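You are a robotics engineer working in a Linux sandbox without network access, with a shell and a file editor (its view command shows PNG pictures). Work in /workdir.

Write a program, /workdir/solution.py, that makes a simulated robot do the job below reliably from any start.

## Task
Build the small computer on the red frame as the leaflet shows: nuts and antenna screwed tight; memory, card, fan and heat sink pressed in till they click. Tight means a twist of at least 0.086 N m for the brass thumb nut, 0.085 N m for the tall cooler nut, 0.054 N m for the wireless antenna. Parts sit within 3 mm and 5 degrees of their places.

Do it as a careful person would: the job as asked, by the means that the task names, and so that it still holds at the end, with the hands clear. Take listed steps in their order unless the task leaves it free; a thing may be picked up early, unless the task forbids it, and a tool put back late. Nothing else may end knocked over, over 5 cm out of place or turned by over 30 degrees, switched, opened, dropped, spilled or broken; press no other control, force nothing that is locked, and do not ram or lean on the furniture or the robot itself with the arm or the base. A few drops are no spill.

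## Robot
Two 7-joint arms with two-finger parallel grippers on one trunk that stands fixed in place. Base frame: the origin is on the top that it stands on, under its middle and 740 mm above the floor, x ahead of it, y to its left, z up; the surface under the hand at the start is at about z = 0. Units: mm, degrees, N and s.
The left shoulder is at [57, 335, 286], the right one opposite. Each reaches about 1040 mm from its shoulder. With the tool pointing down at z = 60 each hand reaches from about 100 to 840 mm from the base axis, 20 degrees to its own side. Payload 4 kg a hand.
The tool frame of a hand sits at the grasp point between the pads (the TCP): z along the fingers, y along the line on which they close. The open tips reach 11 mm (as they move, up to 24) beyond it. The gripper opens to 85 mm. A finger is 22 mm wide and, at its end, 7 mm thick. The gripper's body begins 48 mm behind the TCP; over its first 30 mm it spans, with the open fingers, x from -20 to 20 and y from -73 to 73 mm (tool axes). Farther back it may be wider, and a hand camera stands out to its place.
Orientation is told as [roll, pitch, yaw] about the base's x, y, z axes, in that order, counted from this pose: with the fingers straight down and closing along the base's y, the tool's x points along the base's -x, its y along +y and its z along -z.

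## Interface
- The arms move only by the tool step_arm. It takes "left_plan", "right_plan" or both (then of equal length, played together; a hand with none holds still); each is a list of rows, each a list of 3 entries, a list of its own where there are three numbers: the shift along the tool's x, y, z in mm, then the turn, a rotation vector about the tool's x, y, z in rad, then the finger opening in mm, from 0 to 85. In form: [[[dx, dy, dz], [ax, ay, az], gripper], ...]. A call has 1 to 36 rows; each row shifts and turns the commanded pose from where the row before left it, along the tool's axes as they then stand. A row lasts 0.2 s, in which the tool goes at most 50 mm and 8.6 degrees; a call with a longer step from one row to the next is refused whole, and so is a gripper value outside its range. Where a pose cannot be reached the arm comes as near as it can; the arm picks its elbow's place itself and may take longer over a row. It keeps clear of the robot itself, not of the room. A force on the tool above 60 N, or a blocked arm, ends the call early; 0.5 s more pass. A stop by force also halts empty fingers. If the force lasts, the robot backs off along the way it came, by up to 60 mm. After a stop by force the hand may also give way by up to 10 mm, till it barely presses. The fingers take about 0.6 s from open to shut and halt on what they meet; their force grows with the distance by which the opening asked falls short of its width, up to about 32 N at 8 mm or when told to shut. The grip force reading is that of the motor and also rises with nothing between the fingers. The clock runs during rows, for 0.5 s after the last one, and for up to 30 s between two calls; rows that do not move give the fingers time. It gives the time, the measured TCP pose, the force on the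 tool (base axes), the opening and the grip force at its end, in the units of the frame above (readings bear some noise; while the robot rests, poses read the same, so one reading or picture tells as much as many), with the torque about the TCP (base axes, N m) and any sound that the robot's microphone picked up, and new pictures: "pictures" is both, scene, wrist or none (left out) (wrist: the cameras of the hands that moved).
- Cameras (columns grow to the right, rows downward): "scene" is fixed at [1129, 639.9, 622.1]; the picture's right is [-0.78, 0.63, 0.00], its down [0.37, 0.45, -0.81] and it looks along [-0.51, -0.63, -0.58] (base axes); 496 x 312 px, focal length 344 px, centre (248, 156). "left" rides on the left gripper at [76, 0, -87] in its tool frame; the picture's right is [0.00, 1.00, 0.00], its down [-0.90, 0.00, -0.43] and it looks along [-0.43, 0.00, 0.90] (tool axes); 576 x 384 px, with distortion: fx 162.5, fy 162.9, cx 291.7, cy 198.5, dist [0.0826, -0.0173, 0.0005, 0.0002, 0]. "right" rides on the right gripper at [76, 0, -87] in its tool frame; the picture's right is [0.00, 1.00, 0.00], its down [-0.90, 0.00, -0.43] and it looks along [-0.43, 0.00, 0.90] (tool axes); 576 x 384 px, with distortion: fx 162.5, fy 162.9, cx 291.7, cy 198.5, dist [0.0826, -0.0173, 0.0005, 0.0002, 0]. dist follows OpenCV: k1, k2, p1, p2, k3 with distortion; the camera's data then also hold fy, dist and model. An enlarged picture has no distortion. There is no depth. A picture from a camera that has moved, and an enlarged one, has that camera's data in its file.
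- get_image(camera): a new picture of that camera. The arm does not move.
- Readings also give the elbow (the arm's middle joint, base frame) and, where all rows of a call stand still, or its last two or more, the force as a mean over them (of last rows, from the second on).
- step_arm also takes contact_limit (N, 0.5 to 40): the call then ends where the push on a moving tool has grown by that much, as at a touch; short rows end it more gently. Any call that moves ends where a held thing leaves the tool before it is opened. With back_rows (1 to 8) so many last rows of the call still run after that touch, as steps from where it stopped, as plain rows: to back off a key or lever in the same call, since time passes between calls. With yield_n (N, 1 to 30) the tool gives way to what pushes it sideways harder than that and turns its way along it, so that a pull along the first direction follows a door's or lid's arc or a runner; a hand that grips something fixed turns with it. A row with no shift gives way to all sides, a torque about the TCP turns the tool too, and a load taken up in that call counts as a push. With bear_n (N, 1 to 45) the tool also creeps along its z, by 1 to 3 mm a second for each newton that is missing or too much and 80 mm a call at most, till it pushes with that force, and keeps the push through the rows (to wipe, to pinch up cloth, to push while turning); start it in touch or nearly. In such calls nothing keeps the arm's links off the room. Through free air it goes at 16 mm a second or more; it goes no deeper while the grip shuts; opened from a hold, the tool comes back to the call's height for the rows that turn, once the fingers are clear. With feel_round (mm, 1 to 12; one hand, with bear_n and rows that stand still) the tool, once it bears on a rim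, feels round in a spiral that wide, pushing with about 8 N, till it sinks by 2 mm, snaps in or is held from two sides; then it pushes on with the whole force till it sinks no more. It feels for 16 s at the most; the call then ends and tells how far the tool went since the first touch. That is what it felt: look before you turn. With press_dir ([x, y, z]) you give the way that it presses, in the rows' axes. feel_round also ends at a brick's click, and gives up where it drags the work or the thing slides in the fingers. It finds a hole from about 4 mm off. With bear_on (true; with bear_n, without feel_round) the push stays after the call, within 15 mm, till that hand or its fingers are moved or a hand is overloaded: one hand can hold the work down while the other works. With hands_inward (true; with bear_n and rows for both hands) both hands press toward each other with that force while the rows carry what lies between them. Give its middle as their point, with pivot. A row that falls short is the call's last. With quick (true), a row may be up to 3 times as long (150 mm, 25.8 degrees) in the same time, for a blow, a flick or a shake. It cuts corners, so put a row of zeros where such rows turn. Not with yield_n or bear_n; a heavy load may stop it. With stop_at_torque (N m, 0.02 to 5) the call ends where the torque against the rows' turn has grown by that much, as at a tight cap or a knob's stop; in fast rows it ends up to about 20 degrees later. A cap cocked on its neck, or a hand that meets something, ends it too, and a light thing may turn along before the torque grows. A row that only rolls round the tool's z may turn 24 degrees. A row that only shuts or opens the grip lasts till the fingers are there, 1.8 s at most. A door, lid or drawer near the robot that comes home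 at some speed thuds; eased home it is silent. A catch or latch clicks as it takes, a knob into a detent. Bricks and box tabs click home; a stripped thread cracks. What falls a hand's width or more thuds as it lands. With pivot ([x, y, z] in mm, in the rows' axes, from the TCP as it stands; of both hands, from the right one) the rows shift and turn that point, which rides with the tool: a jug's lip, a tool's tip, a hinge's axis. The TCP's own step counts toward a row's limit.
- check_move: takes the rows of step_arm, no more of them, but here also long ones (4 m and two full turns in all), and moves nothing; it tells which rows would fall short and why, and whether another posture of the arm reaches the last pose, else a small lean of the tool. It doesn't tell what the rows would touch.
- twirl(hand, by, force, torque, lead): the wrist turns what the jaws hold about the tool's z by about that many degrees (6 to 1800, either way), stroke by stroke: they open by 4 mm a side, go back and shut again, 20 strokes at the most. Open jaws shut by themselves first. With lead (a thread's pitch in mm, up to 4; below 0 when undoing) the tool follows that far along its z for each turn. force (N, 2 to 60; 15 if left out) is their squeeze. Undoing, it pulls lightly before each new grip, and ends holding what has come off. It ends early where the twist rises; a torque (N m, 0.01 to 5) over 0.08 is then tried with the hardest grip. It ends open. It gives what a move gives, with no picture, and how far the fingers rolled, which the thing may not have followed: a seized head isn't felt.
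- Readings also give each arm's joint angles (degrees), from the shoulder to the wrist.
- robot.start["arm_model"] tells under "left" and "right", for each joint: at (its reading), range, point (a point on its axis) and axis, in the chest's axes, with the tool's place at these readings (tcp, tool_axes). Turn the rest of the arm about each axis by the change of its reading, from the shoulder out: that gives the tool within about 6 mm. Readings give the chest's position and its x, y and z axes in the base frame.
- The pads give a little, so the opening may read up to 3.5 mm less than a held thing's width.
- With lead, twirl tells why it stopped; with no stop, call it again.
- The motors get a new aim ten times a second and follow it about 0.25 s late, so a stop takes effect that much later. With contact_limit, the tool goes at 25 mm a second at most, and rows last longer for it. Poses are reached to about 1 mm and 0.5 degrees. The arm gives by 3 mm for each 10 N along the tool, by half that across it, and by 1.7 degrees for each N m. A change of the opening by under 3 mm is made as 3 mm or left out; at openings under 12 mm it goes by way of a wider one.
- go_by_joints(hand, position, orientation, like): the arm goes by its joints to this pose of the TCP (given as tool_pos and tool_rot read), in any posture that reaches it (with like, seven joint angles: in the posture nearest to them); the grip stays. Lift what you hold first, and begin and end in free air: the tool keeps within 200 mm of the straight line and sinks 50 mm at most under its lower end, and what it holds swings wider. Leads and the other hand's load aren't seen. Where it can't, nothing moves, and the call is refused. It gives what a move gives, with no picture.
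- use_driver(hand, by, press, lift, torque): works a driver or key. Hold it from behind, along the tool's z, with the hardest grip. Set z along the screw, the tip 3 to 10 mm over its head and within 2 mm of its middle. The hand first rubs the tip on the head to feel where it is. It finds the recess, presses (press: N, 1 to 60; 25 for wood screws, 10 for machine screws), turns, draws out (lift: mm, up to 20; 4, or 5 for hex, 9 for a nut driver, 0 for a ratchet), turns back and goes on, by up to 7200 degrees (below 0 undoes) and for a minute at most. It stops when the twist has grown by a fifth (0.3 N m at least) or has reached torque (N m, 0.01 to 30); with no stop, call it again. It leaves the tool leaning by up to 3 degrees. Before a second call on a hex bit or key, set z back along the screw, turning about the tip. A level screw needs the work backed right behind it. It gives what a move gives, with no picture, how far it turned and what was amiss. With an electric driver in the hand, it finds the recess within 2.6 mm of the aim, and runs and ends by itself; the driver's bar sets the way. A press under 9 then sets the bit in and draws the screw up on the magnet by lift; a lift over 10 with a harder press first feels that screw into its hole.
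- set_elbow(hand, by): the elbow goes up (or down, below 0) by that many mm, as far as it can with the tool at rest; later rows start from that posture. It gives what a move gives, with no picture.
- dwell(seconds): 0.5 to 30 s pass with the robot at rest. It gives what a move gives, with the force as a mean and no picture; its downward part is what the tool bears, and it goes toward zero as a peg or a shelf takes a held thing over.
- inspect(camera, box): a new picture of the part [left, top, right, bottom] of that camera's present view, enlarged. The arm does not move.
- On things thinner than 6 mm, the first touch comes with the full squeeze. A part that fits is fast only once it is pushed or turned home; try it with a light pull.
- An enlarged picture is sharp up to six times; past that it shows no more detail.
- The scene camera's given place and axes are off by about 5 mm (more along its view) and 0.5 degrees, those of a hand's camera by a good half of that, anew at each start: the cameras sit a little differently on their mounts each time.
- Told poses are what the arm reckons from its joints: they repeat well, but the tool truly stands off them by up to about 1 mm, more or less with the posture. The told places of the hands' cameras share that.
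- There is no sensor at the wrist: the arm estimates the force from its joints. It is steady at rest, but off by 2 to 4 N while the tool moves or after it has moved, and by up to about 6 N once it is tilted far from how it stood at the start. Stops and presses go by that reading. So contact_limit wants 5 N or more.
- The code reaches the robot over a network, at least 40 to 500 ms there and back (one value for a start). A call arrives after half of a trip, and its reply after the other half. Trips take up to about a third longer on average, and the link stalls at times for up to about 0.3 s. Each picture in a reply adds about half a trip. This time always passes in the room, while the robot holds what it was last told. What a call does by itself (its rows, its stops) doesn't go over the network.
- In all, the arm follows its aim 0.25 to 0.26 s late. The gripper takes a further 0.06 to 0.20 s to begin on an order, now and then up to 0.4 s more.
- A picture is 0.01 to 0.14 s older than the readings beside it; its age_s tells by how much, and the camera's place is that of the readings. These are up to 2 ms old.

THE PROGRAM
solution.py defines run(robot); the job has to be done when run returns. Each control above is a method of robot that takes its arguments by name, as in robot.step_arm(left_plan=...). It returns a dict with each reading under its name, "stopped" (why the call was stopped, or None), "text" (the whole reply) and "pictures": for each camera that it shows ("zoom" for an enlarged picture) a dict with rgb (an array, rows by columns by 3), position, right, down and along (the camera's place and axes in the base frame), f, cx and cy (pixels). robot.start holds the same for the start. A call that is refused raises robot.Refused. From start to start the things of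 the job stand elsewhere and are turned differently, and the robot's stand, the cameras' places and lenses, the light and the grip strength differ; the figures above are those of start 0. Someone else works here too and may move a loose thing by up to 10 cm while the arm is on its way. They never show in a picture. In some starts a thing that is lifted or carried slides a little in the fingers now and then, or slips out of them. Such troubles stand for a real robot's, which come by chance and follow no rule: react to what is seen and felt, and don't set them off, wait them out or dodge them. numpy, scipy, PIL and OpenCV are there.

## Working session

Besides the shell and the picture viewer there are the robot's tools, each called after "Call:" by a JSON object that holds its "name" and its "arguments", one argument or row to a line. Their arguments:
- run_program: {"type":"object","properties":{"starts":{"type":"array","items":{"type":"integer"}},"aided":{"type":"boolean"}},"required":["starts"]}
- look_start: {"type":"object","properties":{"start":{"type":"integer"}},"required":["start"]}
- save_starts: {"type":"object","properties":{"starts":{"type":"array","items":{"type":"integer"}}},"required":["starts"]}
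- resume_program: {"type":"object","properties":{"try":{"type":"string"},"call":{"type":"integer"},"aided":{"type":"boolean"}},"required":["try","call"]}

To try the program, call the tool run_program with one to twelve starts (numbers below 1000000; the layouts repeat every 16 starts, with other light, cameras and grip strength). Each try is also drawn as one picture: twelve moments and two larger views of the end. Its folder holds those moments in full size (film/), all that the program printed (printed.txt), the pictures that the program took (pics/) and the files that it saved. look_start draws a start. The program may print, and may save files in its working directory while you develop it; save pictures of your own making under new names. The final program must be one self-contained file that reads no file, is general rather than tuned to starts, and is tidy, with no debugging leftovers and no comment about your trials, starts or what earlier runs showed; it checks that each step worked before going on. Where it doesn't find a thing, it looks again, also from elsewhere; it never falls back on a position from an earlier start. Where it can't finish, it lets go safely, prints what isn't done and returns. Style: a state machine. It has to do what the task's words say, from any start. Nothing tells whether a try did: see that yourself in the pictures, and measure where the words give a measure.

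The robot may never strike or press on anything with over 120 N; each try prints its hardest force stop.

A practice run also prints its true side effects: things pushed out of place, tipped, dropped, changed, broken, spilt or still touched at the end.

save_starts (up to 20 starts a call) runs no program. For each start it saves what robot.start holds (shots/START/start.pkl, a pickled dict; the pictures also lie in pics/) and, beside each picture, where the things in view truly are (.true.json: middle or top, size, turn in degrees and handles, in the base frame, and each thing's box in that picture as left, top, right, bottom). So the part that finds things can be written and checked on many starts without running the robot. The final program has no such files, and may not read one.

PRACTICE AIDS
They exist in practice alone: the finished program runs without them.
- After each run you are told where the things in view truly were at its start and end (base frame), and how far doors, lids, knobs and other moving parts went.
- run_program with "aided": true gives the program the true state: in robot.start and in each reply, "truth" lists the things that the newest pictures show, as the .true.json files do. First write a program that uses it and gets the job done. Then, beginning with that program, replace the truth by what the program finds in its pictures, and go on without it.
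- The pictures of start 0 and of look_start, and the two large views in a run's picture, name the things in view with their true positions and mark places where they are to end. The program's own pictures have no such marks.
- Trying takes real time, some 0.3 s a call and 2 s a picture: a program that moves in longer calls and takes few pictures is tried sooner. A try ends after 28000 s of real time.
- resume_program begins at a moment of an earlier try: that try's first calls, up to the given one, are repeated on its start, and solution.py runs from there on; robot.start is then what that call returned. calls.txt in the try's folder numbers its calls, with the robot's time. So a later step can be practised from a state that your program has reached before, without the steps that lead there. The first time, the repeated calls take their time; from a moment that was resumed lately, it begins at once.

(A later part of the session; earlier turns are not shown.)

```bash
cd /workdir && cat src/e_arm.py src/f_kinds.py
```

```text
# --------------------------------------------------------------------------
# The arms.
# --------------------------------------------------------------------------

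class Trouble(Exception):
    """A step didn't work out."""


class Dropped(Trouble):
    """The held thing is no longer between the fingers."""


@dataclass
class Load:
    """A part in a hand: the grip that was meant, its pose in the tool's frame, and that pose as the last picture showed it."""
    part: object
    grip: object
    pose: np.ndarray
    shown: np.ndarray = None


class Arm:
    """One arm with its gripper and its camera."""

    UPPER, FORE, WRIST = 420.8, 314.4, 309.5    # shoulder to elbow, elbow to wrist, wrist to TCP
    REACH = 728.0                               # shoulder to wrist, with the elbow still a little bent
    GIVE = np.array([0.15, 0.15, 0.3])          # mm for each newton, along the tool's axes

    def __init__(self, robot, name):
        self.robot, self.name = robot, name
        self.side = 1 if name == 'left' else -1
        start = robot.start
        self.shoulder = np.add(start['chest position'], start['arm_model'][name]['point'][1])
        self.heard, self.load, self.asked = [], None, 85.0
        self.note(start)
        self.resync()
        self.lens = View(start['pictures'][name])
        self.told_mount = inverse(self.pose) @ self.lens.told
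        self.mount_error = np.eye(4)
        self.rest_pose = self.posed((400, 500 * self.side, 330), -Z, 0)

    # -- readings

    def note(self, reply):
        position, angles = reply[self.name + '_tool_pos'], reply[self.name + '_tool_rot']
        self.pose = shift(position)
        self.pose[:3, :3] = Rotation.from_euler('xyz', angles, degrees=True).as_matrix() @ DOWNWARD[:3, :3]
        self.opening = reply[self.name + '_grip_width']
        self.force = np.array(reply[self.name + '_force'])
        self.roll = self.side * reply[self.name + '_joint angles'][6]
        self.time, self.said = reply['time'], reply['text']
        self.heard += re.findall(r'heard: (.*)', self.said)
        if self.load:
            self.load.part.pose = self.pose @ self.load.pose

    def resync(self):
        self.aim, self.samples = self.pose, 1

    # -- reach

    def limbs(self, poses):
        """Where the elbow, held up, and the wrist are."""
        wrist = poses[..., :3, 3] - self.WRIST * poses[..., :3, 2]
        stretch = np.linalg.norm(wrist - self.shoulder, axis=-1, keepdims=True)
        way = (wrist - self.shoulder) / stretch
        along = np.minimum((stretch ** 2 + self.FORE ** 2 - self.UPPER ** 2) / (2 * stretch), self.FORE)
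        return wrist - along * way + np.sqrt(np.maximum(self.FORE ** 2 - along ** 2, 0)) * unit(Z - way[..., 2:] * way), wrist

    def posture(self, poses):
        """The wrist's distance from the shoulder and the angles of its three joints; at a roll of 0 the camera is outermost."""
        elbow, wrist = self.limbs(poses)
        forearm, axis = unit(wrist - elbow), poses[..., :3, 2]
        hinge = unit(np.cross(forearm, axis))
        return (np.linalg.norm(wrist - self.shoulder, axis=-1), angle_about(forearm, unit(np.cross(Z, wrist - self.shoulder)), hinge),
                angle_between(forearm, axis), angle_about(axis, hinge, -poses[..., :3, 1]))

    def effort(self, poses, lift=0.0):
        """How awkward these poses are; infinite where the arm can't take them or rise from them by the lift."""
        stretch, twist, bend, roll = self.posture(raised(poses, lift))
        elbow, wrist = self.limbs(poses)
        able = ((stretch > 265) & (stretch <= self.REACH) & (np.abs(twist) < 110) & (bend > 12) & (bend < 110) & (np.abs(roll) < 150)
                & (self.side * wrist[..., 1] > -290) & (self.side * poses[..., 1, 3] > -300))
        excess = [(stretch - 700) / 40, (np.abs(roll) - 100) / 50, (40 - bend) / 25, (np.abs(twist) - 70) / 40]
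        return np.where(able, (np.maximum(excess, 0) ** 2).sum(0), np.inf)

    def posed(self, position, axis, roll):
        pose = axes_pose(position, np.cross(axis, np.subtract(position, self.shoulder)), axis)
        return pose @ turn(Z, roll - self.posture(pose)[3])

    def within_reach(self, pose, limit=REACH - 2):
        """The pose, leaning outward about the TCP as far as is needed to reach it."""
        leans = np.arange(0, 50, 0.5)[:, None] * unit(np.cross(pose[:3, 3] - self.shoulder, Z))
        wrists = pose[:3, 3] - self.WRIST * Rotation.from_rotvec(leans, degrees=True).apply(pose[:3, 2].copy())
        return nudged(pose, np.r_[0, 0, 0, leans[np.maximum(np.linalg.norm(wrists - self.shoulder, axis=1), limit).argmin()]])

    def aimed(self, point, back, roll):
        """The tool pointing at a point from so far back, as upright as the arm can hold it."""
        axis = self.within_reach(self.posed(point + back * Z, -Z, roll))[:3, 2]
        return self.posed(point - back * axis, axis, roll)

    def off(self, pose, part, spare=8.0):
        """The tool's pose, drawn up along its fingers' faces till their tips are over the part."""
        way = unit(Z - pose[2, 1] * pose[:3, 1])
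        lowest = carry(pose, box_corners(((-11, -20, 0), (11, 20, 25.5))))[:, 2].min()
        return self.within_reach(shift(way / way[2] * max(part.corners[:, 2].max() + spare - lowest, spare)) @ pose, self.REACH + 2)

    def sweep(self, start, end):
        """Poses from start to end, along which the hand rolls the way that its last joint allows."""
        first, last = self.posture(start)[3], self.posture(end)[3]
        first -= 360 * round((first - self.roll) / 360)
        count = 1 + int(max(abs(last - first) / 16, apart(start, end)[0] / 45, angle_between(start[:3, 2], end[:3, 2]) / 12))
        poses = []
        for share in np.arange(1, count) / count:
            between = start + share * (end - start)
            poses.append(self.within_reach(self.posed(between[:3, 3], unit(between[:3, 2]), first + share * (last - first))))
        return poses + [end]

    # -- moves

    def rows(self, poses, step):
        """Rows through the poses; a number among them is the fingers' opening from there on."""
        rows, here = [], self.aim
        for goal in poses:
            if np.ndim(goal) == 0:
                self.asked = float(goal)
                continue
            distance, angle = apart(here, goal)
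            count = int(np.ceil(max(distance / step, angle / 8.4) - 1e-4))
            stride = gap(here, goal) / max(count, 1)
            for _ in range(count):
                axes = here[:3, :3].T
                rows.append([(axes @ stride[:3]).tolist(), np.radians(axes @ stride[3:]).tolist(), self.asked])
                here = nudged(here, stride)
        return rows

    def rest_rows(self, count):
        return [[[0, 0, 0], [0, 0, 0], self.asked]] * count

    def roll_rows(self, degrees, advance=0.0):
        count = max(1, int(np.ceil(abs(degrees) / 23.5)))
        return [[[0, 0, advance / count], [0, 0, np.radians(degrees / count)], self.asked]] * count

    def play(self, rows, **options):
        """Runs rows; returns why they were cut short, or None."""
        for first in range(0, len(rows), 36):
            reply = self.robot.step_arm(**{self.name + '_plan': rows[first:first + 36]}, **options)
            self.note(reply)
            if reply['stopped']:
                self.resync()
            if self.load and ('left the tool' in self.said or self.opening < self.load.grip.widths[0] - 5):
                raise Dropped('it slipped out of the fingers')
            if reply['stopped']:
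                return reply['stopped']
        return None

    def move(self, *poses, step=46.0, rest=0, **options):
        """Goes through the poses in straight lines; returns why it was cut short, or None."""
        stopped = self.play(self.rows(poses, step) + self.rest_rows(rest), **options)
        distance, angle = apart(self.pose, poses[-1])
        if stopped or distance > 3 or angle > 2:
            self.resync()
        else:
            # The rows count from the commanded pose, which the readings show only to within the joints' play.
            self.samples = min(self.samples + 1, 3)
            self.aim = nudged(poses[-1], gap(poses[-1], self.pose) / self.samples)
        return stopped

    def go(self, *poses, **options):
        """A move through free air, which has to arrive."""
        stopped = self.move(*poses, **options)
        if not stopped and 3 < apart(self.pose, poses[-1])[0] < 30:
            stopped = self.move(poses[-1], step=15, rest=2)
        distance, angle = apart(self.pose, poses[-1])
        if stopped or distance > 6 or angle > 4:
            raise Trouble(f'the {self.name} arm did not arrive ({stopped or "out of reach"})')

    def creep(self, *poses):
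        """Goes slowly till it arrives or touches something; returns the way that is left."""
        if self.move(*poses, step=4.5, contact_limit=7) and apart(self.pose, poses[-1])[0] > 1.5:
            self.move(poses[-1], step=3, contact_limit=9)
        return apart(self.pose, poses[-1])[0]

    def pressing(self, force):
        """The aim that makes the tool push straight down from where it is."""
        return self.pose @ shift(-force * self.GIVE * self.pose[2, :3])

    def feel_round(self, force=8):
        """Lets what is held sink into an opening that it has just missed; tells whether it was felt to be in."""
        stopped = self.play(self.rest_rows(10), bear_n=force, feel_round=3, press_dir=(-self.pose[2, :3]).tolist())
        inside = 'held from two sides' in self.said
        self.resync()
        if not stopped:
            self.aim = self.pressing(force)
            self.move(self.pose, step=3)
        return inside

    def push(self, force):
        """Pushes down from a touch with about this force, and comes back."""
        start, deep = self.aim, self.pressing(force)
        rows = self.rows([deep], 2.5)
        self.aim = deep
        rows += self.rest_rows(3) + self.rows([start], 5)
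        self.aim = start
        self.play(rows)

    def grip(self, opening):
        self.asked = float(np.clip(opening, 0, 85))
        self.play(self.rest_rows(3))

    def stroke(self, degrees, back, width, pitch):
        """Turns what is between the fingers, following its thread, lets go of it and rolls back."""
        advance, self.asked = pitch * degrees / 360, width - 2
        rows = self.rest_rows(2) + self.roll_rows(degrees, advance) + self.rest_rows(2)
        self.asked = slack(width)
        stopped = self.play(rows + self.rest_rows(2) + self.roll_rows(-back, -advance) + self.rest_rows(1))
        self.resync()
        if stopped:
            raise Trouble(f'the turning was stopped ({stopped})')

    def twirl(self, **options):
        """Tells whether the twist rose to the torque that was asked for."""
        self.note(self.robot.twirl(hand=self.name, **options))
        self.resync()
        self.asked = min(self.opening, 85.0)
        return 'rose to the torque' in self.said

    def unwind(self):
        """Goes by the joints to a plain posture, elbow up, at the arm's own side."""
        goal = self.rest_pose
        angles = Rotation.from_matrix(goal[:3, :3] @ DOWNWARD[:3, :3]).as_euler('xyz', degrees=True)
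        like = [-self.side * heading(goal[:3, 3] - self.shoulder), 10, 0, 90, 0, 80, 0]
        try:
            self.note(self.robot.go_by_joints(hand=self.name, position=goal[:3, 3].tolist(), orientation=angles.tolist(), like=like))
            self.resync()
        except self.robot.Refused:
            self.go(*self.sweep(self.aim, goal))

    # -- pictures

    def view_of(self, picture):
        view = View(picture, self.mount_error, opening=self.opening)
        view.tool = view.told @ inverse(self.told_mount)
        return view

    def look(self, box):
        return self.view_of(self.robot.inspect(camera=self.name, box=[round(v) for v in box])['pictures']['zoom'])

    def look_at(self, points, margin=10.0):
        """An enlarged picture that takes in these points."""
        camera = self.pose @ self.told_mount @ self.mount_error
        pixels = self.lens.project(np.atleast_2d(points), camera)
        size = np.array([self.lens.width, self.lens.height])
        spare = margin * self.lens.focal[0] / np.linalg.norm(np.mean(np.atleast_2d(points), 0) - camera[:3, 3])
        low, high = np.clip(pixels.min(0) - spare, 0, size), np.clip(pixels.max(0) + spare, 0, size)
        half = size * np.clip(((high - low) / size).max(), 1 / 6, 0.8) / 2
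        middle = np.clip((low + high) / 2, half, size - half)
        return self.look([*(middle - half), *(middle + half)])


# --------------------------------------------------------------------------
# The parts, the ways to hold them, and the leaflet's steps.
# --------------------------------------------------------------------------

UPRIGHT = np.eye(4)
ON_SIDES = (turn(X, 90), turn(X, -90), turn(Y, 90), turn(Y, -90))
UPSIDE_DOWN = turn(X, 180)


@dataclass
class Grips:
    """Poses of the tool in a part's frame, with the widths that they span and how poor a hold each gives."""
    poses: np.ndarray
    widths: np.ndarray
    costs: np.ndarray

    def __getitem__(self, chosen):
        chosen = np.atleast_1d(chosen)
        return Grips(self.poses[chosen], self.widths[chosen], self.costs[chosen])

    def __len__(self):
        return len(self.poses)


def slack(width, extra=8.0):
    """The opening with which the fingers pass by a part of this width."""
    return float(np.clip(width + extra, 14, 85))


@dataclass
class Pinch:
    """Two opposite faces of a box on a part, and places between them for the finger tips."""
    axis: int
    box: tuple
    tips: tuple
    step: float = 5.0

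    def grips(self, shape):
        low, high = np.transpose(self.box)
        closing, width = np.eye(3)[self.axis], high[self.axis] - low[self.axis]
        first = np.eye(3)[(self.axis + 1) % 3]
        tips = list(self.tips)
        tips.insert(self.axis, [(low + high)[self.axis] / 2])
        poses = np.array([axes_pose(tip, closing, carry(turn(closing, angle), first)) @ shift(0, 0, -tip_reach(width))
                          for tip in itertools.product(*tips) for angle in np.arange(0, 360, self.step)])

        size = np.delete(high - low, self.axis)
        counts = np.insert(np.clip(size // 1.5, 8, 40).astype(int), self.axis, 1)
        face = list(itertools.product(*(np.linspace(a, b, 2 * count + 1)[1::2] for a, b, count in zip(low, high, counts))))
        x, z = (np.float32(inverse(poses)[:, axis]) @ np.float32(np.c_[face, np.ones(len(face))]).T for axis in (0, 2))
        covered = (np.abs(x) < 11) & (np.abs(z - np.float32(tip_reach(width) - 19)) < 18.2)
        share = np.minimum(covered.mean(1) * size.prod() / min(0.8 * size.prod(), 15 * min(size.min(), 18)), 1)
        poses, share = poses[share > 0.45], share[share > 0.45]

        hand = np.vstack([points for points, _ in hand_skin(width + 1, width + 1)])
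        free = ~within(poses, hand, shape.solids) & ~within(inverse(poses), shape.points[::3], hand_solids(slack(width))[6:], 3)
        poses, share = poses[free], share[free]
        costs = 5 * (1 - share) ** 2 + np.abs(carry(inverse(poses), shape.middle)[:, 0]) / 25
        return np.concatenate([poses, poses @ turn(Z, 180)]), np.full(2 * len(poses), width), np.tile(costs, 2)


@dataclass(eq=False)
class Kind:
    name: str
    shape: Shape
    turns: int                          # in so many places round its z it looks the same; 0: in all
    pinches: tuple
    rests: tuple = (UPRIGHT,)           # the stances in which it stays where it is put down
    levels: tuple = (MAT_TOP / 2,)      # about how high its foot may be at the start
    holder: Shape = None                # what it stands in or on at the start
    topples: bool = False               # whether it is likely to be found lying

    @cached_property
    def grips(self):
        return Grips(*(np.concatenate(column) for column in zip(*(pinch.grips(self.shape) for pinch in self.pinches))))

    @property
    def stances(self):
        """All the ways in which it can lie."""
        sides = {0: ON_SIDES[:1], 1: ON_SIDES, 2: ON_SIDES[::2], 4: ON_SIDES[:1]}[self.turns]
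        return (UPRIGHT, UPSIDE_DOWN) + sides

    def twins(self, pose, count=24):
        """The poses that can't be told from this one."""
        if self.turns:
            return np.array([pose @ turn(Z, 360 * k / self.turns) for k in range(self.turns)])
        return np.array([pose @ turn(Z, heading(pose[2]) + 360 * k / count) for k in range(count)])

    def offset(self, pose, place):
        """How far a pose is from a place: sideways, upward, and in degrees."""
        step = carry(inverse(place), carry(pose, self.shape.middle * (1, 1, 0))) - self.shape.middle * (1, 1, 0)
        angle = min(apart(twin, place)[1] for twin in self.twins(pose)) if self.turns else angle_between(pose[:3, 2], place[:3, 2])
        return np.linalg.norm(step[:2]), step[2], angle


def barrel(radius, zs, tips):
    """The pinch across a round part."""
    return Pinch(1, ((-1, 1), (-radius, radius), zs), (np.arange(-4.5, 5, 1.5), tips))


LYING = (UPRIGHT, turn(Y, 90))
MOTHERBOARD = Kind('motherboard', BOARD, 1, (
    Pinch(1, (span(-2.5, 74), span(-74, 22), (1.6, 31.4)), ((0,), (11,))),), levels=(26,), holder=holder_shape(160, 130, 20, -20))
THUMB_NUT = Kind('brass thumb nut', thumb_nut_shape(), 0, (barrel(7.4, (4, 16), (3.5, 5, 6.5, 8, 9.5)),), LYING, (0, MAT_TOP), topples=True)
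HEAT_SINK = Kind('heat sink', heat_sink_shape(), 2, tuple(
    Pinch(axis, ((-11, 11), (-11, 11), (0, 17)), ((-6, -3, 0, 3, 6), (3, 5, 7, 9, 11))) for axis in (0, 1)))
PROCESSOR = Kind('processor', processor_shape(), 1, tuple(
    Pinch(axis, ((-half, half), (-half, half), zs), ((0,), tips))
    for axis in (0, 1) for half, zs, tips in ((17.5, (1.4, 6), (1.5, 2.5)), (20, (0, 1.4), (-3, 4)))),
    levels=(MAT_TOP / 2, 16), holder=holder_shape(30, 30, 10, -10))
COOLER = Kind('cooler', cooler_shape(), 2, (
    Pinch(1, ((-27, 27), (-27, 27), (0, 26)), ((-12, 0, 12), (6, 10, 14, 18))),
    Pinch(2, ((-27, 27), (-27, 27), (0, 26)), ((0,), (-10, 10)), 15)))
TALL_NUT = Kind('tall cooler nut', tall_nut_shape(), 0, (barrel(7, (20.3, 36), (12, 17, 22, 24.5, 27)),), LYING)
FAN = Kind('fan', fan_shape(), 4, (
    Pinch(1, ((-25, 25), (-25, 25), (0, 15)), ((-8, 0, 8), (2, 4, 6, 7.5, 9, 11, 13))),
    Pinch(2, ((-25, 25), (-25, 25), (0, 15)), ((-8, 8), (-14, 14)), 15)))
MEMORY = Kind('memory module', memory_shape(), 1, (
    Pinch(1, ((-66.5, 66.5), (-3.3, 3.3), (6, 37.2)), ((-15, 0, 15), (20, 23, 26))),
    Pinch(2, ((-64, 64), (-3, 3), (0, 37.2)), ((-45, -30, 0, 30, 45), (-2.5, 0, 2.5)))),
    ON_SIDES[:2], holder=holder_shape(143, 13, 12))
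ANTENNA = Kind('antenna', antenna_shape(), 0, (barrel(6, (0, 31), (8, 12, 16, 20)),), LYING)
CARD = Kind('graphics card', card_shape(), 1, (
    Pinch(0, ((-8, 8), (-66, 66), (8, 60.7)), ((-12, 0, 12), (38, 44))),
    Pinch(2, ((-8, -2), (-41, 41), (0, 64)), ((-6, -3, 0, 4), (-32, 0, 32)))), ON_SIDES[2:], holder=holder_shape(30.5, 114, 7.3), topples=True)
DRIVE = Kind('drive', drive_shape(), 2, (
    Pinch(0, ((-3.3, 3.3), (-34.7, 34.7), (0, 99.8)), ((0,), (74, 80))),
    Pinch(1, ((-3.3, 3.3), (-34.7, 34.7), (0, 99.8)), ((-2.8, 0, 2.8), (30, 50, 74, 80)))),
    ON_SIDES[2:3], holder=holder_shape(15, 77, 14))
SUPPLY = Kind('power supply', supply_shape(), 2, (
    Pinch(1, ((-49.6, 49.6), (-27, 27), (0, 39.6)), ((-20, 0, 20), (12, 18, 26))),
    Pinch(2, ((-49.6, 49.6), (-27, 27), (0, 39.6)), ((-20, 0, 20), (-8, 8)), 15)))

# The big ones come first: what has been found is left out of the search for the rest.
KINDS = (MOTHERBOARD, SUPPLY, CARD, DRIVE, MEMORY, COOLER, FAN, PROCESSOR, HEAT_SINK, THUMB_NUT, TALL_NUT, ANTENNA)


@dataclass
class Thread:
    pitch: float
    torque: float       # asked of the wrist, somewhat over what counts as tight
    width: float        # where the fingers turn it
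    tips: float         # how far over its seat the finger tips stay
    top: float          # where the stretch that they touch ends


@dataclass
class Step:
    kind: Kind
    host: Kind          # the part that takes it; None for the frame
    seat: tuple         # its place on the host
    mouth: float        # how far over its seat it first meets the host
    rest: float = 0.0   # how far over its seat it stays before it is pressed or screwed home
    press_at: tuple = None
    thread: Thread = None


STEPS = (
    Step(MOTHERBOARD, None, (0, 0, BOARD_SEAT), 11.5),
    *(Step(THUMB_NUT, None, (x, y, BOARD_SEAT + 1.6), 9.5, 4.3, thread=Thread(0.7, 0.12, 14.8, 7.5, 16)) for x, y in POSTS[:2]),
    Step(HEAT_SINK, MOTHERBOARD, (36.2, -40, 1.9), 4.5, 1.0, press_at=(0, 0, 17)),
    Step(PROCESSOR, MOTHERBOARD, (-25, -5, 4.6), 3.0),
    Step(COOLER, MOTHERBOARD, (-25, -5, 10.5), 17.0),
    *(Step(TALL_NUT, MOTHERBOARD, (x, -5, 12.8), 13.5, 4.9, thread=Thread(0.7, 0.12, 14, 25.5, 36)) for x in (15, -65)),
    Step(FAN, COOLER, (0, 0, 22.0), 4.5, 1.0, press_at=(0, 0, 15)),
    *(Step(MEMORY, MOTHERBOARD, (-12.9, y, 2.0), 7.0, 2.5, press_at=(0, 0, 37.2)) for y in (45.9, 69.9)),
    Step(ANTENNA, MOTHERBOARD, (-30.3, -74.6, 31.6), 8.0, 3.7, thread=Thread(1.3, 0.082, 12, 14, 31)),
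    Step(CARD, MOTHERBOARD, (67, -10, 2.0), 7.5, 1.2, press_at=(-5, 0, 64)),
    *(Step(DRIVE, None, (x, 147.6, PLATE_TOP), 22.0) for x in (81.8, 41.9)),
    Step(SUPPLY, None, (-40.1, 147.7, PLATE_TOP), 8.0),
)
```

Call:
{"name": "run_program", "arguments": {
  "starts": [32,35,34,44,45,41,37],
  "aided": true
}}

```text
start 32: the program ran to its end; ended at 525 s after 165 calls; force stops 0; side effects: none; picture: runs/017_start32/film.png
truly, at the start (base frame, mm): small power supply middle [750.0, 300.0, 26.0], turned 90.0 degrees; mini motherboard middle [725.0, -295.0, 46.0], turned 90.0 degrees; processor chip middle [780.0, 370.0, 19.0], turned 90.0 degrees; copper cooler block middle [565.0, -380.0, 19.0], turned 90.0 degrees; storage drive middle [540.0, 200.0, 56.0], turned 90.0 degrees; storage drive middle [540.0, 305.0, 56.0], turned 90.0 degrees; brass thumb nut middle [476.0, 220.0, 8.0], turned 112.0 degrees; brass thumb nut middle [694.0, 355.0, 14.0], turned 140.0 degrees; tall cooler nut middle [535.0, 45.0, 25.0], turned 90.0 degrees; tall cooler nut middle [535.0, 105.0, 25.0], turned 90.0 degrees; memory module middle [735.0, 180.0, 25.0], turned 90.0 degrees; memory module middle [735.0, 225.0, 25.0], turned 90.0 degrees; cooler fan middle [522.0, -300.0, 14.0], turned 119.0 degrees; chipset heat sink middle [533.0, -203.0, 15.0], turned 71.0 degrees; slim graphics card middle [535.0, -75.0, 38.0], turned 90.0 degrees; wireless antenna middle [595.0, 375.0, 35.0], turned 90.0 degrees
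truly, at the end (base frame, mm): small power supply middle [750.0, 300.0, 26.0], turned 90.0 degrees; mini motherboard middle [686.0, -66.0, 44.0], turned 90.0 degrees; processor chip middle [780.0, 370.0, 19.0], turned 90.0 degrees; copper cooler block middle [565.0, -380.0, 19.0], turned 90.0 degrees; storage drive middle [540.0, 200.0, 56.0], turned 90.0 degrees; storage drive middle [540.0, 305.0, 56.0], turned 90.0 degrees; brass thumb nut middle [610.0, -140.0, 34.0], turned 137.0 degrees; brass thumb nut middle [760.0, 10.0, 34.0], turned 113.0 degrees; tall cooler nut middle [535.0, 45.0, 25.0], turned 90.0 degrees; tall cooler nut middle [535.0, 105.0, 25.0], turned 90.0 degrees; memory module middle [735.0, 180.0, 25.0], turned 90.0 degrees; memory module middle [735.0, 225.0, 25.0], turned 90.0 degrees; cooler fan middle [522.0, -300.0, 14.0], turned 119.0 degrees; chipset heat sink middle [533.0, -203.0, 15.0], turned 71.0 degrees; slim graphics card middle [535.0, -75.0, 38.0], turned 90.0 degrees; wireless antenna middle [595.0, 375.0, 35.0], turned 90.0 degrees
WATCHDOG at brass thumb nut 2 left
t 524 real 1266 cpu 49 rss 215 pics 70

start 35: the program ran to its end; ended at 481 s after 283 calls; force stops 0; side effects: none; picture: runs/017_start35/film.png
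truly, at the start (base frame, mm): small power supply middle [677.0, 392.0, 26.0], turned 19.0 degrees; mini motherboard middle [725.0, -295.0, 46.0], turned 90.0 degrees; processor chip middle [780.0, 370.0, 19.0], turned 90.0 degrees; copper cooler block middle [565.0, -380.0, 19.0], turned 90.0 degrees; storage drive middle [540.0, 200.0, 56.0], turned 90.0 degrees; storage drive middle [540.0, 305.0, 56.0], turned 90.0 degrees; brass thumb nut middle [816.0, 266.0, 14.0], turned -167.0 degrees; brass thumb nut middle [545.0, 403.0, 14.0], turned -20.0 degrees; tall cooler nut middle [535.0, 45.0, 25.0], turned 90.0 degrees; tall cooler nut middle [535.0, 105.0, 25.0], turned 90.0 degrees; memory module middle [735.0, 180.0, 25.0], turned 90.0 degrees; memory module middle [735.0, 225.0, 25.0], turned 90.0 degrees; cooler fan middle [602.0, -300.0, 14.0], turned -88.0 degrees; chipset heat sink middle [500.0, -315.0, 13.0], turned -5.0 degrees; slim graphics card middle [479.0, -219.0, 8.0], turned -89.0 degrees; wireless antenna middle [595.0, 375.0, 35.0], turned 90.0 degrees
truly, at the end (base frame, mm): small power supply middle [677.0, 392.0, 26.0], turned 19.0 degrees; mini motherboard middle [686.0, -65.0, 44.0], turned 90.0 degrees; processor chip middle [661.0, -69.0, 32.0], turned 90.0 degrees; copper cooler block middle [661.0, -69.0, 48.0], turned 89.0 degrees; storage drive middle [540.0, 200.0, 56.0], turned 90.0 degrees; storage drive middle [540.0, 305.0, 56.0], turned 90.0 degrees; brass thumb nut middle [816.0, 266.0, 14.0], turned -167.0 degrees; brass thumb nut middle [545.0, 403.0, 14.0], turned -20.0 degrees; tall cooler nut middle [535.0, 45.0, 25.0], turned 90.0 degrees; tall cooler nut middle [535.0, 105.0, 25.0], turned 90.0 degrees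; memory module middle [735.0, 180.0, 25.0], turned 90.0 degrees; memory module middle [735.0, 225.0, 25.0], turned 90.0 degrees; cooler fan middle [661.0, -69.0, 65.0], turned -91.0 degrees; chipset heat sink middle [452.0, -112.0, 9.0], turned -90.0 degrees; slim graphics card middle [479.0, -219.0, 8.0], turned -89.0 degrees; wireless antenna middle [595.0, 375.0, 35.0], turned 90.0 degrees
heat sink, verify: it sits 3.3 mm aside, 1.1 mm high and 0 degrees off
heat sink, put_down: something is in the way
heat sink, put_down: something is in the way
processor, seat: it slipped out of the fingers
processor, pick: the fingers did not shut on it
cooler, pick: it is not where it was
The computer is built.
t 481 real 973 cpu 62 rss 210 pics 113

start 34: the program ran to its end; ended at 607 s after 263 calls; force stops 0; side effects: none; picture: runs/017_start34/film.png
truly, at the start (base frame, mm): small power supply middle [700.0, 250.0, 26.0], turned 90.0 degrees; mini motherboard middle [675.0, -345.0, 46.0], turned 90.0 degrees; processor chip middle [730.0, 320.0, 19.0], turned 90.0 degrees; copper cooler block middle [515.0, -430.0, 19.0], turned 90.0 degrees; storage drive middle [490.0, 150.0, 56.0], turned 90.0 degrees; storage drive middle [490.0, 255.0, 56.0], turned 90.0 degrees; brass thumb nut middle [442.0, 258.0, 7.0], turned -94.0 degrees; brass thumb nut middle [516.0, 289.0, 14.0], turned 91.0 degrees; tall cooler nut middle [485.0, -5.0, 25.0], turned 90.0 degrees; tall cooler nut middle [485.0, 55.0, 25.0], turned 90.0 degrees; memory module middle [685.0, 130.0, 25.0], turned 90.0 degrees; memory module middle [685.0, 175.0, 25.0], turned 90.0 degrees; cooler fan middle [449.0, -343.0, 12.0], turned -89.0 degrees; chipset heat sink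 middle [509.0, -118.0, 15.0], turned 172.0 degrees; slim graphics card middle [469.0, -209.0, 14.0], turned 3.0 degrees; wireless antenna middle [545.0, 325.0, 35.0], turned 90.0 degrees
truly, at the end (base frame, mm): small power supply middle [700.0, 250.0, 26.0], turned 90.0 degrees; mini motherboard middle [635.0, -115.0, 44.0], turned 90.0 degrees; processor chip middle [730.0, 320.0, 19.0], turned 90.0 degrees; copper cooler block middle [515.0, -430.0, 19.0], turned 90.0 degrees; storage drive middle [490.0, 150.0, 56.0], turned 90.0 degrees; storage drive middle [490.0, 255.0, 56.0], turned 90.0 degrees; brass thumb nut middle [442.0, 258.0, 7.0], turned -94.0 degrees; tall cooler nut middle [485.0, -5.0, 25.0], turned 90.0 degrees; tall cooler nut middle [485.0, 55.0, 25.0], turned 90.0 degrees; memory module middle [623.0, -70.0, 46.0], turned 90.0 degrees; memory module middle [623.0, -46.0, 46.0], turned 89.0 degrees; cooler fan middle [449.0, -343.0, 12.0], turned -89.0 degrees; chipset heat sink middle [509.0, -118.0, 15.0], turned 172.0 degrees; slim graphics card middle [469.0, -209.0, 14.0], turned 3.0 degrees; wireless antenna middle [550.0, -224.0, 17.0], turned -165.0 degrees; blue work mat middle [615.0, -65.0, 13.0], turned 90.0 degrees
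graphics card, choose: it is nowhere to be seen
graphics card, pick: the fingers did not shut on it
graphics card, pick: it is not where it was
antenna, seat: it went down beside its thread
antenna, verify: it is not to be seen in its place
WATCHDOG at antenna 1 left
t 606 real 1261 cpu 83 rss 247 pics 125

start 44: the program ran to its end; ended at 616 s after 302 calls; force stops 0; side effects: none; picture: runs/017_start44/film.png
truly, at the start (base frame, mm): small power supply middle [600.0, 350.0, 26.0], turned 90.0 degrees; mini motherboard middle [575.0, -245.0, 46.0], turned 90.0 degrees; processor chip middle [630.0, 420.0, 19.0], turned 90.0 degrees; copper cooler block middle [415.0, -330.0, 19.0], turned 90.0 degrees; storage drive middle [390.0, 250.0, 56.0], turned 90.0 degrees; storage drive middle [390.0, 355.0, 56.0], turned 90.0 degrees; brass thumb nut middle [448.0, 479.0, 8.0], turned -174.0 degrees; brass thumb nut middle [375.0, 426.0, 14.0], turned 112.0 degrees; tall cooler nut middle [385.0, 95.0, 25.0], turned 90.0 degrees; tall cooler nut middle [385.0, 155.0, 25.0], turned 90.0 degrees; memory module middle [585.0, 230.0, 25.0], turned 90.0 degrees; memory module middle [585.0, 275.0, 25.0], turned 90.0 degrees; cooler fan middle [448.0, -258.0, 14.0], turned -108.0 degrees; chipset heat sink middle [303.0, -271.0, 9.0], turned -83.0 degrees; slim graphics card middle [342.0, -114.0, 13.0], turned -81.0 degrees; wireless antenna middle [445.0, 425.0, 35.0], turned 90.0 degrees
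truly, at the end (base frame, mm): small power supply middle [494.0, 133.0, 34.0], turned 90.0 degrees; mini motherboard middle [536.0, -15.0, 44.0], turned 90.0 degrees; processor chip middle [630.0, 420.0, 19.0], turned 90.0 degrees; copper cooler block middle [415.0, -330.0, 19.0], turned 90.0 degrees; storage drive middle [617.0, 132.0, 64.0], turned 89.0 degrees; storage drive middle [268.0, 348.0, 50.0], turned 90.0 degrees; brass thumb nut middle [448.0, 479.0, 8.0], turned -174.0 degrees; brass thumb nut middle [375.0, 426.0, 14.0], turned 112.0 degrees; tall cooler nut middle [385.0, 95.0, 25.0], turned 90.0 degrees; tall cooler nut middle [385.0, 155.0, 25.0], turned 90.0 degrees; memory module middle [585.0, 230.0, 25.0], turned 90.0 degrees; memory module middle [585.0, 275.0, 25.0], turned 90.0 degrees; cooler fan middle [448.0, -258.0, 14.0], turned -109.0 degrees; chipset heat sink middle [303.0, -271.0, 9.0], turned -83.0 degrees; slim graphics card middle [602.0, -24.0, 59.0], turned 90.0 degrees; wireless antenna middle [445.0, 425.0, 35.0], turned 90.0 degrees
drive, verify: it sits 4.0 mm aside, 8.7 mm high and 5 degrees off
drive, verify: it sits 3.8 mm aside, 12.1 mm high and 12 degrees off
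drive, seat: it does not go in
power supply, verify: it sits 1.4 mm aside, 5.1 mm high and 0 degrees off
power supply, verify: it sits 1.1 mm aside, 3.8 mm high and 4 degrees off
power supply, verify: it is not to be seen in its place
WATCHDOG at graphics card 1 left
t 616 real 1265 cpu 58 rss 214 pics 121

start 45: the program ran to its end; ended at 253 s after 137 calls; force stops 0; side effects: none; picture: runs/017_start45/film.png
truly, at the start (base frame, mm): small power supply middle [750.0, 300.0, 26.0], turned 90.0 degrees; mini motherboard middle [725.0, -295.0, 46.0], turned 90.0 degrees; processor chip middle [780.0, 370.0, 19.0], turned 90.0 degrees; copper cooler block middle [565.0, -380.0, 19.0], turned 90.0 degrees; storage drive middle [540.0, 200.0, 56.0], turned 90.0 degrees; storage drive middle [540.0, 305.0, 56.0], turned 90.0 degrees; brass thumb nut middle [488.0, 316.0, 7.0], turned -95.0 degrees; brass thumb nut middle [627.0, 424.0, 7.0], turned 177.0 degrees; tall cooler nut middle [535.0, 45.0, 25.0], turned 90.0 degrees; tall cooler nut middle [535.0, 105.0, 25.0], turned 90.0 degrees; memory module middle [735.0, 180.0, 25.0], turned 90.0 degrees; memory module middle [735.0, 225.0, 25.0], turned 90.0 degrees; cooler fan middle [597.0, -282.0, 14.0], turned -103.0 degrees; chipset heat sink middle [513.0, -174.0, 15.0], turned 167.0 degrees; slim graphics card middle [535.0, -75.0, 38.0], turned 90.0 degrees; wireless antenna middle [595.0, 375.0, 35.0], turned 90.0 degrees
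truly, at the end (base frame, mm): small power supply middle [750.0, 300.0, 26.0], turned 90.0 degrees; mini motherboard middle [686.0, -66.0, 44.0], turned 90.0 degrees; processor chip middle [780.0, 370.0, 19.0], turned 90.0 degrees; copper cooler block middle [565.0, -380.0, 19.0], turned 90.0 degrees; storage drive middle [540.0, 200.0, 56.0], turned 90.0 degrees; storage drive middle [540.0, 305.0, 56.0], turned 90.0 degrees; brass thumb nut middle [488.0, 316.0, 7.0], turned -95.0 degrees; brass thumb nut middle [627.0, 424.0, 7.0], turned 177.0 degrees; tall cooler nut middle [535.0, 45.0, 25.0], turned 90.0 degrees; tall cooler nut middle [535.0, 105.0, 25.0], turned 90.0 degrees; memory module middle [735.0, 180.0, 25.0], turned 90.0 degrees; memory module middle [735.0, 225.0, 25.0], turned 90.0 degrees; cooler fan middle [597.0, -282.0, 14.0], turned -103.0 degrees; chipset heat sink middle [513.0, -174.0, 15.0], turned 167.0 degrees; slim graphics card middle [535.0, -75.0, 38.0], turned 90.0 degrees; wireless antenna middle [595.0, 375.0, 35.0], turned 90.0 degrees
brass thumb nut, pick: it is not where it was
brass thumb nut, pick: it is not where it was
brass thumb nut, pick: it is not where it was
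brass thumb nut, pick: it is not where it was
brass thumb nut, pick: it is not where it was
brass thumb nut, pick: it is not where it was
Not done: brass thumb nut.
t 253 real 490 cpu 58 rss 214 pics 73

start 41: the program ran to its end; ended at 502 s after 288 calls; force stops 1, the hardest at 60 N; side effects: pc tall1 is still touched; picture: runs/017_start41/film.png
truly, at the start (base frame, mm): small power supply middle [700.0, 250.0, 26.0], turned 90.0 degrees; mini motherboard middle [675.0, -345.0, 46.0], turned 90.0 degrees; processor chip middle [730.0, 320.0, 19.0], turned 90.0 degrees; copper cooler block middle [515.0, -430.0, 19.0], turned 90.0 degrees; storage drive middle [490.0, 150.0, 56.0], turned 90.0 degrees; storage drive middle [490.0, 255.0, 56.0], turned 90.0 degrees; brass thumb nut middle [671.0, 326.0, 14.0], turned -175.0 degrees; brass thumb nut middle [600.0, 373.0, 8.0], turned 27.0 degrees; tall cooler nut middle [485.0, -5.0, 25.0], turned 90.0 degrees; tall cooler nut middle [485.0, 55.0, 25.0], turned 90.0 degrees; memory module middle [685.0, 130.0, 25.0], turned 90.0 degrees; memory module middle [685.0, 175.0, 25.0], turned 90.0 degrees; cooler fan middle [407.0, -321.0, 8.0], turned 117.0 degrees; chipset heat sink middle [498.0, -225.0, 15.0], turned 155.0 degrees; slim graphics card middle [485.0, -125.0, 38.0], turned 90.0 degrees; wireless antenna middle [545.0, 325.0, 35.0], turned 90.0 degrees
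truly, at the end (base frame, mm): small power supply middle [700.0, 250.0, 26.0], turned 90.0 degrees; mini motherboard middle [634.0, -114.0, 44.0], turned 90.0 degrees; processor chip middle [610.0, -119.0, 32.0], turned 90.0 degrees; copper cooler block middle [609.0, -118.0, 48.0], turned -90.0 degrees; storage drive middle [490.0, 150.0, 56.0], turned 90.0 degrees; storage drive middle [490.0, 255.0, 56.0], turned 90.0 degrees; brass thumb nut middle [671.0, 326.0, 14.0], turned -175.0 degrees; brass thumb nut middle [600.0, 373.0, 8.0], turned 27.0 degrees; tall cooler nut middle [412.0, -405.0, 19.0], turned 30.0 degrees; tall cooler nut middle [410.0, -369.0, 189.0], turned 72.0 degrees; memory module middle [685.0, 130.0, 25.0], turned 90.0 degrees; memory module middle [685.0, 175.0, 25.0], turned 90.0 degrees; cooler fan middle [407.0, -321.0, 8.0], turned 117.0 degrees; chipset heat sink middle [498.0, -225.0, 15.0], turned 155.0 degrees; slim graphics card middle [485.0, -125.0, 38.0], turned 90.0 degrees; wireless antenna middle [545.0, 325.0, 35.0], turned 90.0 degrees
processor, seat: it slipped out of the fingers
processor, recover: the left arm did not arrive (stopped in row 3 (left hand): the held thing left the tool; the commanded pose is now the measured one)
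cooler, verify: it sits 2.1 mm aside, 2.5 mm high and 4 degrees off
cooler, verify: it sits 5.0 mm aside, -0.8 mm high and 4 degrees off
tall cooler nut, seat: it went down beside its thread
tall cooler nut, seat: it went down beside its thread
tall cooler nut, seat: it went down beside its thread
tall cooler nut, seat: it went down beside its thread
tall cooler nut, seat: it went down beside its thread
tall cooler nut, seat: it went down beside its thread
el
    self.cross(arm, goal, opening)
    ~~~~~~~~~~^^^^^^^^^^^^^^^^^^^^
  File "solution.py", line 1882, in cross
    arm.go(start, opening, *path, goal, rest=1)
    ~~~~~~^^^^^^^^^^^^^^^^^^^^^^^^^^^^^^^^^^^^^
  File "solution.py", line 1186, in go
    raise Trouble(f'the {self.name} arm did not arrive ({stopped or "out of reach"})')
<run_path>.Trouble: the left arm did not arrive (out of reach)

t 502 real 1185 cpu 76 rss 212 pics 125

start 37: the program ran to its end; ended at 497 s after 246 calls; force stops 0; side effects: none; picture: runs/017_start37/film.png
truly, at the start (base frame, mm): small power supply middle [750.0, 300.0, 26.0], turned 90.0 degrees; mini motherboard middle [725.0, -295.0, 46.0], turned 90.0 degrees; processor chip middle [780.0, 370.0, 19.0], turned 90.0 degrees; copper cooler block middle [565.0, -380.0, 19.0], turned 90.0 degrees; storage drive middle [540.0, 200.0, 56.0], turned 90.0 degrees; storage drive middle [540.0, 305.0, 56.0], turned 90.0 degrees; brass thumb nut middle [677.0, 303.0, 14.0], turned -85.0 degrees; brass thumb nut middle [840.0, 300.0, 7.0], turned 91.0 degrees; tall cooler nut middle [535.0, 45.0, 25.0], turned 90.0 degrees; tall cooler nut middle [535.0, 105.0, 25.0], turned 90.0 degrees; memory module middle [735.0, 180.0, 25.0], turned 90.0 degrees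; memory module middle [735.0, 225.0, 25.0], turned 90.0 degrees; cooler fan middle [501.0, -232.0, 13.0], turned 155.0 degrees; chipset heat sink middle [576.0, -297.0, 15.0], turned -61.0 degrees; slim graphics card middle [497.0, -118.0, 36.0], turned 63.0 degrees; wireless antenna middle [595.0, 375.0, 35.0], turned 90.0 degrees
truly, at the end (base frame, mm): small power supply middle [642.0, 82.0, 34.0], turned 90.0 degrees; mini motherboard middle [686.0, -65.0, 44.0], turned 90.0 degrees; processor chip middle [780.0, 370.0, 19.0], turned 90.0 degrees; copper cooler block middle [565.0, -380.0, 19.0], turned 90.0 degrees; storage drive middle [767.0, 83.0, 64.0], turned 90.0 degrees; storage drive middle [540.0, 305.0, 56.0], turned 90.0 degrees; brass thumb nut middle [677.0, 303.0, 14.0], turned -85.0 degrees; brass thumb nut middle [840.0, 300.0, 7.0], turned 91.0 degrees; tall cooler nut middle [535.0, 45.0, 25.0], turned 90.0 degrees; tall cooler nut middle [535.0, 105.0, 25.0], turned 90.0 degrees; memory module middle [673.0, -18.0, 46.0], turned 90.0 degrees; memory module middle [735.0, 225.0, 25.0], turned 90.0 degrees; cooler fan middle [500.0, -232.0, 13.0], turned 156.0 degrees; chipset heat sink middle [576.0, -297.0, 15.0], turned -61.0 degrees; slim graphics card middle [752.0, -75.0, 58.0], turned 90.0 degrees; wireless antenna middle [656.0, -139.0, 85.0], turned -30.0 degrees
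power supply, verify: it sits 1.9 mm aside, 1.7 mm high and 4 degrees off
The computer is built.
t 497 real 1185 cpu 61 rss 211 pics 100
```

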